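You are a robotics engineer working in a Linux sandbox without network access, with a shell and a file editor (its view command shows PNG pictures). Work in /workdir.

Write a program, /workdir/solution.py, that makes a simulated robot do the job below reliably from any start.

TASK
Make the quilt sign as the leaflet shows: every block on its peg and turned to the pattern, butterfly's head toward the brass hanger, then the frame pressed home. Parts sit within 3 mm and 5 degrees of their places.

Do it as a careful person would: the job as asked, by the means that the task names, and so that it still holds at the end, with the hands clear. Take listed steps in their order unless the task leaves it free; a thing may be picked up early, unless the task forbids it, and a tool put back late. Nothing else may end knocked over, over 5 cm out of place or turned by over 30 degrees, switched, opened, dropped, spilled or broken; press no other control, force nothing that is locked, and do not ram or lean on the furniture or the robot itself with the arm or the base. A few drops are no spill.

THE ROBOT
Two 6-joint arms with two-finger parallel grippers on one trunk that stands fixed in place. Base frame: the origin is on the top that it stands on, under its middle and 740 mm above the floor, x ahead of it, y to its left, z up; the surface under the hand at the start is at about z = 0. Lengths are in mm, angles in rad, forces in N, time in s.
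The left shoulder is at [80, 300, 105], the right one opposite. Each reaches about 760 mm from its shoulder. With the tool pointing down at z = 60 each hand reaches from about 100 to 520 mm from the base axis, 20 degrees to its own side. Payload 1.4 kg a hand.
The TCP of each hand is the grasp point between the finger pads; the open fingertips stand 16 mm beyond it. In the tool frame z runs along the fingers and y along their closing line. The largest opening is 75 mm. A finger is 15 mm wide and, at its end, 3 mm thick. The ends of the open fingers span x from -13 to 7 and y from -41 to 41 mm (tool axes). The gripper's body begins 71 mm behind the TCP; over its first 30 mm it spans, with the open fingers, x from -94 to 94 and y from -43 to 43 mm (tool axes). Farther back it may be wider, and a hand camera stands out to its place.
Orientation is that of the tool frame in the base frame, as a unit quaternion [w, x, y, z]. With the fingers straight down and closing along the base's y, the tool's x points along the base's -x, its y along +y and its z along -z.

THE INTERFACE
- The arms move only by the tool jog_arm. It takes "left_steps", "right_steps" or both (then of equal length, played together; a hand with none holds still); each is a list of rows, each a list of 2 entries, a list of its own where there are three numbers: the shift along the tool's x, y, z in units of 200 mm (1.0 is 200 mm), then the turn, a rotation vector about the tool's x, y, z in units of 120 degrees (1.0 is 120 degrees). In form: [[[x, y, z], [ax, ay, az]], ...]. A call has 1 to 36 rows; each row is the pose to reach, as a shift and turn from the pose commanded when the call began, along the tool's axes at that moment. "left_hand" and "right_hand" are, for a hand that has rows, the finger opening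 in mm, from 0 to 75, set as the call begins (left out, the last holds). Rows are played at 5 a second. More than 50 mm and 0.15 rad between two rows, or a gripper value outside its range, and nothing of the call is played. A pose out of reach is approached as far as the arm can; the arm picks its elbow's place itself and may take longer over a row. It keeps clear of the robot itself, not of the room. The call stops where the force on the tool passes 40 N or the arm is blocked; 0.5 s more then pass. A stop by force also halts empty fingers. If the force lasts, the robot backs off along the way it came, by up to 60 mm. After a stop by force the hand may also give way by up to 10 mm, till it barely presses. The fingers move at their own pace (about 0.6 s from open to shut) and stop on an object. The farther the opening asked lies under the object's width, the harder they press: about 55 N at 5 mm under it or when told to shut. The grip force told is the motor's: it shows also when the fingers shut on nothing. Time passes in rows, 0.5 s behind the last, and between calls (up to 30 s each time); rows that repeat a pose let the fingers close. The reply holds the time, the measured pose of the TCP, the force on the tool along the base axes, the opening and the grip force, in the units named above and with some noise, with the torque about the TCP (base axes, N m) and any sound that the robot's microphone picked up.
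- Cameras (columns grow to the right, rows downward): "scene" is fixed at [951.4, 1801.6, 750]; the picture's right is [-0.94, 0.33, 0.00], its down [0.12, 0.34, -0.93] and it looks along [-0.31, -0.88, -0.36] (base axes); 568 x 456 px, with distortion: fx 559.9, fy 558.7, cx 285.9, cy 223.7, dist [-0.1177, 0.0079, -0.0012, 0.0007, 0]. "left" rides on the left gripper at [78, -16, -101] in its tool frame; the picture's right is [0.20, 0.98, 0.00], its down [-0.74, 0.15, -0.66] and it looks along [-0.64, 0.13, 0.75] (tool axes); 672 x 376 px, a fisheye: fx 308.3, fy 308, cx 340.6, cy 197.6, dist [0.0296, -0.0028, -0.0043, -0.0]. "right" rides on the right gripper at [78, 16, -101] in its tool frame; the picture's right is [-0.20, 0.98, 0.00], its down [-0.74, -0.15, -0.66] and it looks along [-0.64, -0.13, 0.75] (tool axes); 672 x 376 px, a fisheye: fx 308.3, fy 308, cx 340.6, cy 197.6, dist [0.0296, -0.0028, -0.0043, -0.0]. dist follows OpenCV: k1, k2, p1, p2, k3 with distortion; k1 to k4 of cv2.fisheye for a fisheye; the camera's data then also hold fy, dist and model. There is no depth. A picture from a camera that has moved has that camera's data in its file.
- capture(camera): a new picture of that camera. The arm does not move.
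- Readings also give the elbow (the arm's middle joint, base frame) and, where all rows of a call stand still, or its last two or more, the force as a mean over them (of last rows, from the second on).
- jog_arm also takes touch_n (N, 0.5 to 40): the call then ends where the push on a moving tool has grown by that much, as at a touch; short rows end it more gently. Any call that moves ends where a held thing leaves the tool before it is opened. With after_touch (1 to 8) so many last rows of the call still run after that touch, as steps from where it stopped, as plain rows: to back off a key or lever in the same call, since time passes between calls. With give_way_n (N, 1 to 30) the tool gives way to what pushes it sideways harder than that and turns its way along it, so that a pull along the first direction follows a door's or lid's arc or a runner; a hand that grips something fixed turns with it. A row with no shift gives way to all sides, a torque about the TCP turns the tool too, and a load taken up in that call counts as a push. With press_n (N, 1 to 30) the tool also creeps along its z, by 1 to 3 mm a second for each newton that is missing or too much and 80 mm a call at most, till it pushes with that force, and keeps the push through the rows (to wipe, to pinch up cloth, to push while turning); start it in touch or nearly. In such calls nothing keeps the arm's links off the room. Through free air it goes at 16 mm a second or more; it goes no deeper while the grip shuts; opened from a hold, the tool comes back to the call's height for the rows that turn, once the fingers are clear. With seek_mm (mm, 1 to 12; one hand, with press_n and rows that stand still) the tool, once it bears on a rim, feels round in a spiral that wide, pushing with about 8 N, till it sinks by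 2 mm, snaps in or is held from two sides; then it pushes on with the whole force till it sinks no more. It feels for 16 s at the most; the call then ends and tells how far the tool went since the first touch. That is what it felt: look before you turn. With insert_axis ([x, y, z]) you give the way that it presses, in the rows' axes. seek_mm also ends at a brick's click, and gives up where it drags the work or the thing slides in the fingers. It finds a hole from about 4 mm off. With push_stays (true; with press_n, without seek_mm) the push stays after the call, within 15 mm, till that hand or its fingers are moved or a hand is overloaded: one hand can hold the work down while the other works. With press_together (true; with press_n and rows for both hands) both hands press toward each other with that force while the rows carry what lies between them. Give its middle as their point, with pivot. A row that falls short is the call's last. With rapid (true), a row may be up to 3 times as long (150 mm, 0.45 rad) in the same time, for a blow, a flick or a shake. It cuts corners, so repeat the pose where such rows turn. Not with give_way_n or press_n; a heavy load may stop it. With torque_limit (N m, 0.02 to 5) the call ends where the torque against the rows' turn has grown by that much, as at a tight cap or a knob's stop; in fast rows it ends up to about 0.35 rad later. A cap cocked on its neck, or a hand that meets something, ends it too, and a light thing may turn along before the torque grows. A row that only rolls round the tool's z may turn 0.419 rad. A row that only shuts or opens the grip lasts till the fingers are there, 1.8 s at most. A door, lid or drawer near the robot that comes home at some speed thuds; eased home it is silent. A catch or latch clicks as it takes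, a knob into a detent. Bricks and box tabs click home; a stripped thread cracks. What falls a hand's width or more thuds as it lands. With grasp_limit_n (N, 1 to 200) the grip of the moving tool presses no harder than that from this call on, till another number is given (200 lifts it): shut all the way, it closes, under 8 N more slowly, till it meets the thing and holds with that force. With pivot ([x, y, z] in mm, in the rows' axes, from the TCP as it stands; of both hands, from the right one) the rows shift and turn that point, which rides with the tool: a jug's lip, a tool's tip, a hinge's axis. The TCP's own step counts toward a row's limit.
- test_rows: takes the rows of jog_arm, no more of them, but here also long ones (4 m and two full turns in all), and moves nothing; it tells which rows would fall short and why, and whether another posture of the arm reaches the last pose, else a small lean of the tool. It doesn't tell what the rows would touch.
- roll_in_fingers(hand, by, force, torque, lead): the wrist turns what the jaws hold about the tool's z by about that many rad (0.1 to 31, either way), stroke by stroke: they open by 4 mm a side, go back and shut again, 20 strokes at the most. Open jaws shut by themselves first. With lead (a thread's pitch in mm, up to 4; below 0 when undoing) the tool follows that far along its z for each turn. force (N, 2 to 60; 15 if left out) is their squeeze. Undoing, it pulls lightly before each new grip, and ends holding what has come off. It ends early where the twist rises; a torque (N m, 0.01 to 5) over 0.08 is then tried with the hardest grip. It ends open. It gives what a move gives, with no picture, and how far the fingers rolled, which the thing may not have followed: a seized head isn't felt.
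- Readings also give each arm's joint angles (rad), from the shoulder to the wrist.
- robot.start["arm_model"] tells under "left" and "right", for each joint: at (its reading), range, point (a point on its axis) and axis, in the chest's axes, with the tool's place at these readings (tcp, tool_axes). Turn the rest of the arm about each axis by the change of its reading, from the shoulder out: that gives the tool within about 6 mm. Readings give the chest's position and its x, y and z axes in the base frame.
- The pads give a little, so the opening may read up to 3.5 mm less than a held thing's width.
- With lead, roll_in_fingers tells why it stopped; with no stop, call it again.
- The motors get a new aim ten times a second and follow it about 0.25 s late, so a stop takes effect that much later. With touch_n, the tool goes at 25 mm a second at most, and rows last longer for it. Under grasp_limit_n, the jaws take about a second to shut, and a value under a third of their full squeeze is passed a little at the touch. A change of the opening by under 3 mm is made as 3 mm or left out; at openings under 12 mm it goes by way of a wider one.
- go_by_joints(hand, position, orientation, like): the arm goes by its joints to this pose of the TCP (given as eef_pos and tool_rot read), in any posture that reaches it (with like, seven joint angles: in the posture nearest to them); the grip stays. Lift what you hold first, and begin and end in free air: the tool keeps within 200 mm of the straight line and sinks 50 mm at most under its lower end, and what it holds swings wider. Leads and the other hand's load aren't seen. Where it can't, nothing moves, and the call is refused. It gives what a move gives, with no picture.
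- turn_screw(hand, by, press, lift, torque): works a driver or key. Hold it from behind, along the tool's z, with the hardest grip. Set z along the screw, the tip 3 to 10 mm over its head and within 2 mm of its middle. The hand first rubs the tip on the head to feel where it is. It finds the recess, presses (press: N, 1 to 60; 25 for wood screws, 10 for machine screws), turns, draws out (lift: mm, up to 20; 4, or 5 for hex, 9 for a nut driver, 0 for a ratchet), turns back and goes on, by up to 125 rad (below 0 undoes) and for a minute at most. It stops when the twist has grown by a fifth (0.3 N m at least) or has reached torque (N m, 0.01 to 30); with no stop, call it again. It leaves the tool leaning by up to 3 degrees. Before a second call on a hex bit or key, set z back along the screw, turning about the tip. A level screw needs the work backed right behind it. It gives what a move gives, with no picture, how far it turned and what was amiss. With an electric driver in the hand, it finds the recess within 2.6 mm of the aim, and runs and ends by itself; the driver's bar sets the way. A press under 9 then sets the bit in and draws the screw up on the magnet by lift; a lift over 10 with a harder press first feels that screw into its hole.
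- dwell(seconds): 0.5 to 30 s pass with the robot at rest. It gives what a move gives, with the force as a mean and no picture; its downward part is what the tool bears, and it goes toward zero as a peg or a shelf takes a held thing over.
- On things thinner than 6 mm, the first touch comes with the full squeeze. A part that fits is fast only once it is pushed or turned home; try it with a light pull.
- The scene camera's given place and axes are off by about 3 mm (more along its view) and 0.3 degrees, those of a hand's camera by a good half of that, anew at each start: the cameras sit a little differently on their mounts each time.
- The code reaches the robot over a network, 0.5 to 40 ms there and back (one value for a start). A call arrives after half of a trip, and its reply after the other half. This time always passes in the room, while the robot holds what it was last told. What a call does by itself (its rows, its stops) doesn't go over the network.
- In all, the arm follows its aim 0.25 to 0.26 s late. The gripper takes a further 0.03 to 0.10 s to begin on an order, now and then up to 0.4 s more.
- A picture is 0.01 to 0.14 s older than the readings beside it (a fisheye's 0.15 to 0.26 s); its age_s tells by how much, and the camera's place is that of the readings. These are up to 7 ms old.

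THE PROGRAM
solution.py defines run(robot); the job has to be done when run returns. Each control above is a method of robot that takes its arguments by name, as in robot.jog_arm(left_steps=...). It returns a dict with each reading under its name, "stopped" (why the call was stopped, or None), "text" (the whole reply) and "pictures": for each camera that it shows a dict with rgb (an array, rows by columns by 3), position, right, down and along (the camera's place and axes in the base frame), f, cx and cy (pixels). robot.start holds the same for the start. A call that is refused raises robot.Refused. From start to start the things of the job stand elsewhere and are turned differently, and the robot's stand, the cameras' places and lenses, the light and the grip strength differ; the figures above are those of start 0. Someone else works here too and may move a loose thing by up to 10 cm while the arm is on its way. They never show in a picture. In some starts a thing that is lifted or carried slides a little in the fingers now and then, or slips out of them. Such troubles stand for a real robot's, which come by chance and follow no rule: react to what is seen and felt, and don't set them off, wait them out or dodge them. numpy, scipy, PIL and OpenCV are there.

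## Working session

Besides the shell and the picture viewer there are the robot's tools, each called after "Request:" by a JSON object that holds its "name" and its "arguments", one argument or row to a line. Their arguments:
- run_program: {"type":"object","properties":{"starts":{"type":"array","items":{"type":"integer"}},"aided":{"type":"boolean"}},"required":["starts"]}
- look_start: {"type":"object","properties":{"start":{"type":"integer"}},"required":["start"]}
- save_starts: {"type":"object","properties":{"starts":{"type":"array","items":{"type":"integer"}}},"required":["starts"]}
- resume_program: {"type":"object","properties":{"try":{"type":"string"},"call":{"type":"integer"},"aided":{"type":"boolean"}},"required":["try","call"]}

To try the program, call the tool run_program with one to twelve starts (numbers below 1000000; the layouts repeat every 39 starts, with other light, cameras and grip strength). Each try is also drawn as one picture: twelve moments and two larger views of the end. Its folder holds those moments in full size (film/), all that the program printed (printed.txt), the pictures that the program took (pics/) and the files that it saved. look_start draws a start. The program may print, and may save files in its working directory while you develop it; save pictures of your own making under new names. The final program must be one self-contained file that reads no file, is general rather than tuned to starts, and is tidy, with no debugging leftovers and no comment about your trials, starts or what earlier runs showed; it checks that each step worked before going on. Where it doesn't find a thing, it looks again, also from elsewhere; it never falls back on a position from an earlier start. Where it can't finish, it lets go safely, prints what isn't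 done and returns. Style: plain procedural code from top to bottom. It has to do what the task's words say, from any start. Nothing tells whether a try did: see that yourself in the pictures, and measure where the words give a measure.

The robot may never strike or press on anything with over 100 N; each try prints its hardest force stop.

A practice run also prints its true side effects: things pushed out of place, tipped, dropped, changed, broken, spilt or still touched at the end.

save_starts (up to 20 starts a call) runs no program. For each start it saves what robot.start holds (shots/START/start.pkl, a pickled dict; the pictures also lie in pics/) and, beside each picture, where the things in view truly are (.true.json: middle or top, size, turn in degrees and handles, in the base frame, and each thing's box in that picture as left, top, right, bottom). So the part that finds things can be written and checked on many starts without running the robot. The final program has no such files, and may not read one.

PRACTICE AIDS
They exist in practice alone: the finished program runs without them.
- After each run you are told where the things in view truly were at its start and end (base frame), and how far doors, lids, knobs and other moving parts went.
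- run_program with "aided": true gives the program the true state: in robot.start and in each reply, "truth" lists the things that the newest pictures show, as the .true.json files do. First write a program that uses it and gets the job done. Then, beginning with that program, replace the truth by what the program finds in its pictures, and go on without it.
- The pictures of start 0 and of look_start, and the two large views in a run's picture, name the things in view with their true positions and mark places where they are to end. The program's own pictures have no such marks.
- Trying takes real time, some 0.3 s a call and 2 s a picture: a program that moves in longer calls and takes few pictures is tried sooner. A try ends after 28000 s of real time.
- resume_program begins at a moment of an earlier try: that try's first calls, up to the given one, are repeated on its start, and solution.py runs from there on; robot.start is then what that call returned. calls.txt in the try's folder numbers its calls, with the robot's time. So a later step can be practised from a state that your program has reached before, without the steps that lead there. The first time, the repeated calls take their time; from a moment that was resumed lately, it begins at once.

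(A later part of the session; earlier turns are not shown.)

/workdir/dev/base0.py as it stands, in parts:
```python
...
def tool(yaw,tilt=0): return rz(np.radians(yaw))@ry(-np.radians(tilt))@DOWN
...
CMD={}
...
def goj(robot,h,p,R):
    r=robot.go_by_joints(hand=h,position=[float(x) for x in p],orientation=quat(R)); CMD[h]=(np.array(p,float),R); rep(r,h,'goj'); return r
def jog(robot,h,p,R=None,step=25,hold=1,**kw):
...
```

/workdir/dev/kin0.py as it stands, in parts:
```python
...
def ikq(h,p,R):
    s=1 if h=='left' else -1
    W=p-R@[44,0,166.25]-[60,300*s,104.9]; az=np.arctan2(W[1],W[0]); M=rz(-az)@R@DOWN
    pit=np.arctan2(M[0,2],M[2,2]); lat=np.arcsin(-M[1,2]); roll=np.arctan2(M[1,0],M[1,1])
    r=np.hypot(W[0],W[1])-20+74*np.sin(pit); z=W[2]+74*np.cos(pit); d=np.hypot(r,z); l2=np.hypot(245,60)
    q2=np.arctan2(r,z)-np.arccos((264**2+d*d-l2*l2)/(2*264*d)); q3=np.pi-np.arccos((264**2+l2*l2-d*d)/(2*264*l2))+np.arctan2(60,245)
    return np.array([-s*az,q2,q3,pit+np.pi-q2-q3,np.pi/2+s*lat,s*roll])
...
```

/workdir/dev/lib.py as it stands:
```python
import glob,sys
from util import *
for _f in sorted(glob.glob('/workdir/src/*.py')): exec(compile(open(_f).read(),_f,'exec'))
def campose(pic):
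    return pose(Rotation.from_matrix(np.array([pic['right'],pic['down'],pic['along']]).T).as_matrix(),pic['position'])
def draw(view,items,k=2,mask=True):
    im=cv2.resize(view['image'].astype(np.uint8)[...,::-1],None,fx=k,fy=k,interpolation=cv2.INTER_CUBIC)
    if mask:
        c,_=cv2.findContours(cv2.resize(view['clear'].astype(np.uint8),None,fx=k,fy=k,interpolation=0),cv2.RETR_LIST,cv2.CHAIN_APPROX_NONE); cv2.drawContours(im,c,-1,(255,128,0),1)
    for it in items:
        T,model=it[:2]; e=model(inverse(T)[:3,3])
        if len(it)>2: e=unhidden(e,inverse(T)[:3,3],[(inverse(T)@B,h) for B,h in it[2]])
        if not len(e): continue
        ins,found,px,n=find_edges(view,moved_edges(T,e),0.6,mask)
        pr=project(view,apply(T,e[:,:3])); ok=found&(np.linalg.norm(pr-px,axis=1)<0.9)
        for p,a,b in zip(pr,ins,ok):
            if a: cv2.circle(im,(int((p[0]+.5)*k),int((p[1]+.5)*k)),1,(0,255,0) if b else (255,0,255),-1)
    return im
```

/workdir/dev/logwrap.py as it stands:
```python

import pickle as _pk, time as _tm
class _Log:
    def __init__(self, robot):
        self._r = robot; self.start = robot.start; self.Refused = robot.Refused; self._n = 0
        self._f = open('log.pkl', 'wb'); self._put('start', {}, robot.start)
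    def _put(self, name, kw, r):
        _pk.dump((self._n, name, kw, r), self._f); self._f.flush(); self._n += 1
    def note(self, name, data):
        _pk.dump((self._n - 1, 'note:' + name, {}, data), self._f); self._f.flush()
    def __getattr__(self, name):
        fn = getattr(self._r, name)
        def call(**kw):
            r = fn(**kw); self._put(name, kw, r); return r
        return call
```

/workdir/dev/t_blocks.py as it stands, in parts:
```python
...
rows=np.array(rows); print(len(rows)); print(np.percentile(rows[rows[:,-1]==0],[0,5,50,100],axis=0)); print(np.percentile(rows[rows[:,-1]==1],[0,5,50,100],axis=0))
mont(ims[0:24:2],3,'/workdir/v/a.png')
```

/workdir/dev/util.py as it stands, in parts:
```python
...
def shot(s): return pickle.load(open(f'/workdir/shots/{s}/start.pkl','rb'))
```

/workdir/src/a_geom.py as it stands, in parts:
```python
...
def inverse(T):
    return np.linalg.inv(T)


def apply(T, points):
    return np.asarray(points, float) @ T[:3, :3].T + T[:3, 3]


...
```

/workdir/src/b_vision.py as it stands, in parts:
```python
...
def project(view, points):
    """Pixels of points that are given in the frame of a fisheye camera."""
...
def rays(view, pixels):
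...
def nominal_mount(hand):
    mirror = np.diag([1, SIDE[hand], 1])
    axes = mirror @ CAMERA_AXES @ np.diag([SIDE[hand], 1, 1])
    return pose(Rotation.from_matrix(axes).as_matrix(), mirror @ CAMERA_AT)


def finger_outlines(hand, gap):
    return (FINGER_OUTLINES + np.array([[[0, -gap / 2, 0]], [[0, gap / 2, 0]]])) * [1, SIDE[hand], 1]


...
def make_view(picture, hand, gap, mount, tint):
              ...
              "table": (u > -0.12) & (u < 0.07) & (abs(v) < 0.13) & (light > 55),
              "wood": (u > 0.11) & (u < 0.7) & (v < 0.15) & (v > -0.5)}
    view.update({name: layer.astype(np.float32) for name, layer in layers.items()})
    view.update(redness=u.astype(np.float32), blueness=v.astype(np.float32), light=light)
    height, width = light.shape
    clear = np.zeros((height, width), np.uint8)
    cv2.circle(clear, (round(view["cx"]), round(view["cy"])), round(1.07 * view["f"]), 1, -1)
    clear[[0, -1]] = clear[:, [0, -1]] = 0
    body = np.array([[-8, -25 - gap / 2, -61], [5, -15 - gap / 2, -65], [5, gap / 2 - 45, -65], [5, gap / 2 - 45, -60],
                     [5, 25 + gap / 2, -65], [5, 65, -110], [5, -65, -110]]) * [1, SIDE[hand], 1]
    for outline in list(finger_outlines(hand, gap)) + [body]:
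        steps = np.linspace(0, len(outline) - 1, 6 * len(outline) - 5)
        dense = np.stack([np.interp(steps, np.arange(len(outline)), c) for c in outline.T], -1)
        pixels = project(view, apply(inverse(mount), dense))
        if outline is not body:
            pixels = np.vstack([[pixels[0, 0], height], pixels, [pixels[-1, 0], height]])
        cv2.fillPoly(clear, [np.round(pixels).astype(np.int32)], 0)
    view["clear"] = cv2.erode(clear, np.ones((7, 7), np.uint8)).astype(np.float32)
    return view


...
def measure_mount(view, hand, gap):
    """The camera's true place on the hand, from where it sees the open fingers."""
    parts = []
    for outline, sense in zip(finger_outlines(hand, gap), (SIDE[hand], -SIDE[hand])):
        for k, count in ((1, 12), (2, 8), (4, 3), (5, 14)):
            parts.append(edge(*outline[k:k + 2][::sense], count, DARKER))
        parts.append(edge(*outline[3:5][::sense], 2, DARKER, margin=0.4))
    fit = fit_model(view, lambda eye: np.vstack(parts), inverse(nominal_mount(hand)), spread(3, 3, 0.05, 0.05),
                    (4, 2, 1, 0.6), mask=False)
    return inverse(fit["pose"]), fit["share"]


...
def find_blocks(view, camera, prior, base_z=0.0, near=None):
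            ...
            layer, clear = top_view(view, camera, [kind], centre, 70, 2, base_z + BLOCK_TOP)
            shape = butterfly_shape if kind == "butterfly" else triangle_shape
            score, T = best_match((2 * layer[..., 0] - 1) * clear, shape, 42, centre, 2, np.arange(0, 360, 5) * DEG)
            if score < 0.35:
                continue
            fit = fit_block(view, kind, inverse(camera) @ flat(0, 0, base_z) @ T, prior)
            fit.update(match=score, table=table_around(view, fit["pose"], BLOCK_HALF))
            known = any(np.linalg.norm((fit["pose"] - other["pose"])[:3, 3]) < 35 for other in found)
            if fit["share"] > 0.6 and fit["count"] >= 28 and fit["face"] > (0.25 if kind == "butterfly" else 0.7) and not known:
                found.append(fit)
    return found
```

View /workdir/v/a.png

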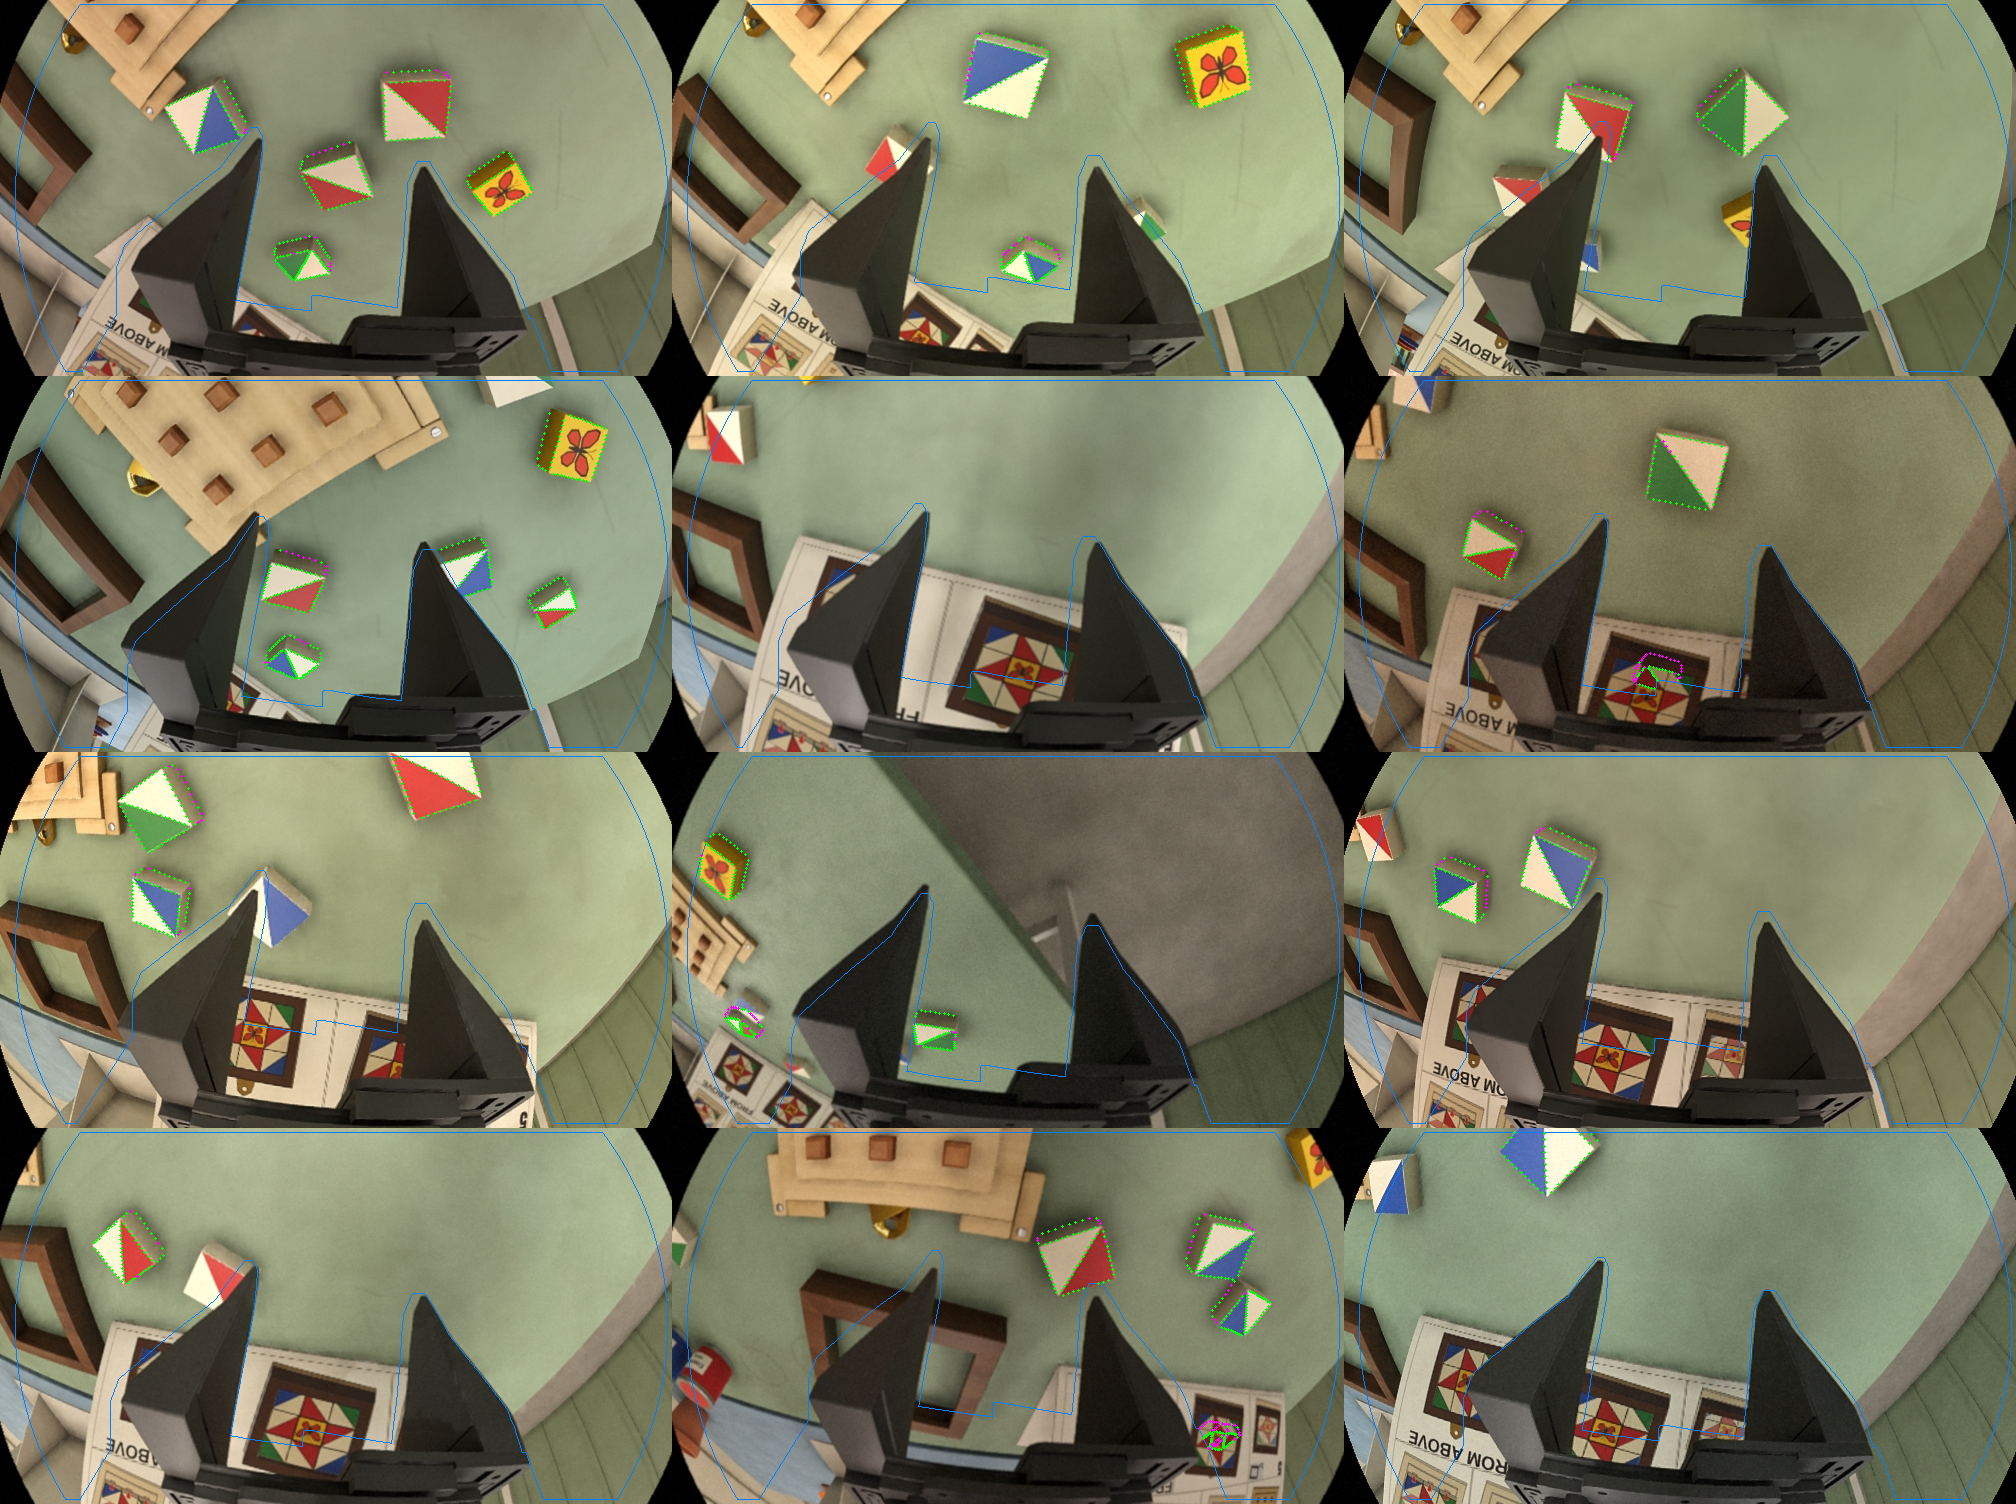

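```bash
cd /workdir/dev; python3 - <<'E'
from lib import *
p=shot(0)['pictures']['left']; M=nominal_mount('left')
print(apply(M,80*rays(p,np.array([[214,298],[303,312],[355,316],[402,316.]]))))
E
cd ../src; python3 - <<'E'
s=open('b_vision.py').read()
s=s.replace("(SIDE[hand], -SIDE[hand])):","(-SIDE[hand], SIDE[hand])):")
a=s.index("    body = np.array"); b=s.index('    view["clear"] = cv2.erode')
s=s[:a]+'''    body = np.array([[8, -25 - gap / 2, -66], [8, 25 + gap / 2, -66]])
    for outline in list(finger_outlines(hand, gap)) + [body]:
        steps = np.linspace(0, len(outline) - 1, 30)
        dense = np.stack([np.interp(steps, np.arange(len(outline)), c) for c in outline.T], -1)
        pixels = project(view, apply(inverse(mount), dense))
        pixels = np.vstack([[pixels[0, 0], height], pixels, [pixels[-1, 0], height]])
        cv2.fillPoly(clear, [np.round(pixels).astype(np.int32)], 0)
'''+s[b:]
s=s.replace('fit["share"] > 0.6 and','fit["share"] > 0.75 and')
open('b_vision.py','w').write(s)
E
cd ../dev; sed -i 's/mont(ims\[0:24:2\],3/mont(ims[0:6],3/' t_blocks.py; python3 t_blocks.py
cat > e3.py <<'E'
def run(robot):
    robot=_Log(robot); rng=np.random.default_rng(1)
    tr=robot.start['truth']
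    for h in ('left','right'):
        s=1 if h=='left' else -1
        for az in (-75,-40,-5,30):
            a=np.radians(s*az); p=np.array([60+210*np.cos(a),300*s+210*np.sin(a),170])
            r=goj(robot,h,p,tool(s*az,0)) if az==-75 else jog(robot,h,p,tool(s*az,0),hold=2)
            if az==-75: r=jog(robot,h,p,hold=2)
            robot.capture(camera=h); tr+=r.get('truth',[])
        b=[t for t in tr if 'board' in t['name']]
        b=np.array(b[0]['centre'][:2]) if b else np.array([368,197])
        d=b-[60,300*s]; az0=np.arctan2(d[1],d[0]); r0=min(np.linalg.norm(d),430)
        for k in range(12):
            while True:
                az=az0+rng.uniform(-.3,.3); rr=r0+rng.uniform(-110,20); z=rng.uniform(75,130)
                p=np.array([60+rr*np.cos(az),300*s+rr*np.sin(az),z])
                R=tool(np.degrees(az)+(-100+200*k/11),rng.choice([0,0,15,25]))
                q=ikq(h,p,R)
                if np.isfinite(q).all() and abs(q[3])<1.5 and abs(q[5])<2 and p[0]>150: break
            P=CMD[h][0]; Q=CMD[h][1]
            if k==0: jog(robot,h,(p+P)/2,tool(np.degrees(az)))
            r=jog(robot,h,p,R,hold=2); robot.capture(camera=h)
        jog(robot,h,[60+250*np.cos(az0),300*s+250*np.sin(az0),150],tool(np.degrees(az0)))
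        jog(robot,h,[300,340*s,160],tool(0))
E
cd ..; cat dev/base0.py dev/logwrap.py dev/kin0.py dev/e3.py > solution.py
```

```text
[[  8.49 -33.57 -65.68]
 [  6.89 -11.1  -64.92]
 [  8.72   1.9  -65.51]
 [ 12.17  13.16 -66.44]]
0 left [ 2.   -1.12 -2.17] 0.9615384615384616 5 0.4501163959503174
0 right [-1.41 -0.    0.77] 0.8846153846153846 1 0.19143390655517578
1 left [-0.54 -0.07  1.49] 0.9358974358974359 3 0.44491147994995117
1 right [-0.91  1.36  1.2 ] 0.8461538461538461 0 0.1293189525604248
2 left [ 1.01  0.97 -1.56] 0.9230769230769231 2 0.38220667839050293
2 right [-2.06  1.65  1.23] 0.9102564102564102 0 0.13019824028015137
BAD 16 left red [609.78 234.62   3.87] 999 {'share': 0.79, 'count': 30.0, 'face': 0.75, 'match': 0.55, 'table': 0.0, 'range': 359.78}
157
[[  0.76  33.     0.81   0.37   0.43 217.53   0.  ]
 [  0.86  39.     0.96   0.63   0.89 231.45   0.  ]
 [  0.97  60.     1.     0.85   1.   274.07   0.  ]
 [  1.    76.     1.     0.94   1.   574.27   0.  ]]
[[  0.97  34.     0.36   0.44   0.98 222.37   1.  ]
 [  0.97  39.7    0.37   0.45   0.99 237.56   1.  ]
 [  1.    53.5    0.56   0.62   1.   303.22   1.  ]
 [  1.    62.     0.7    0.75   1.   372.38   1.  ]]
```

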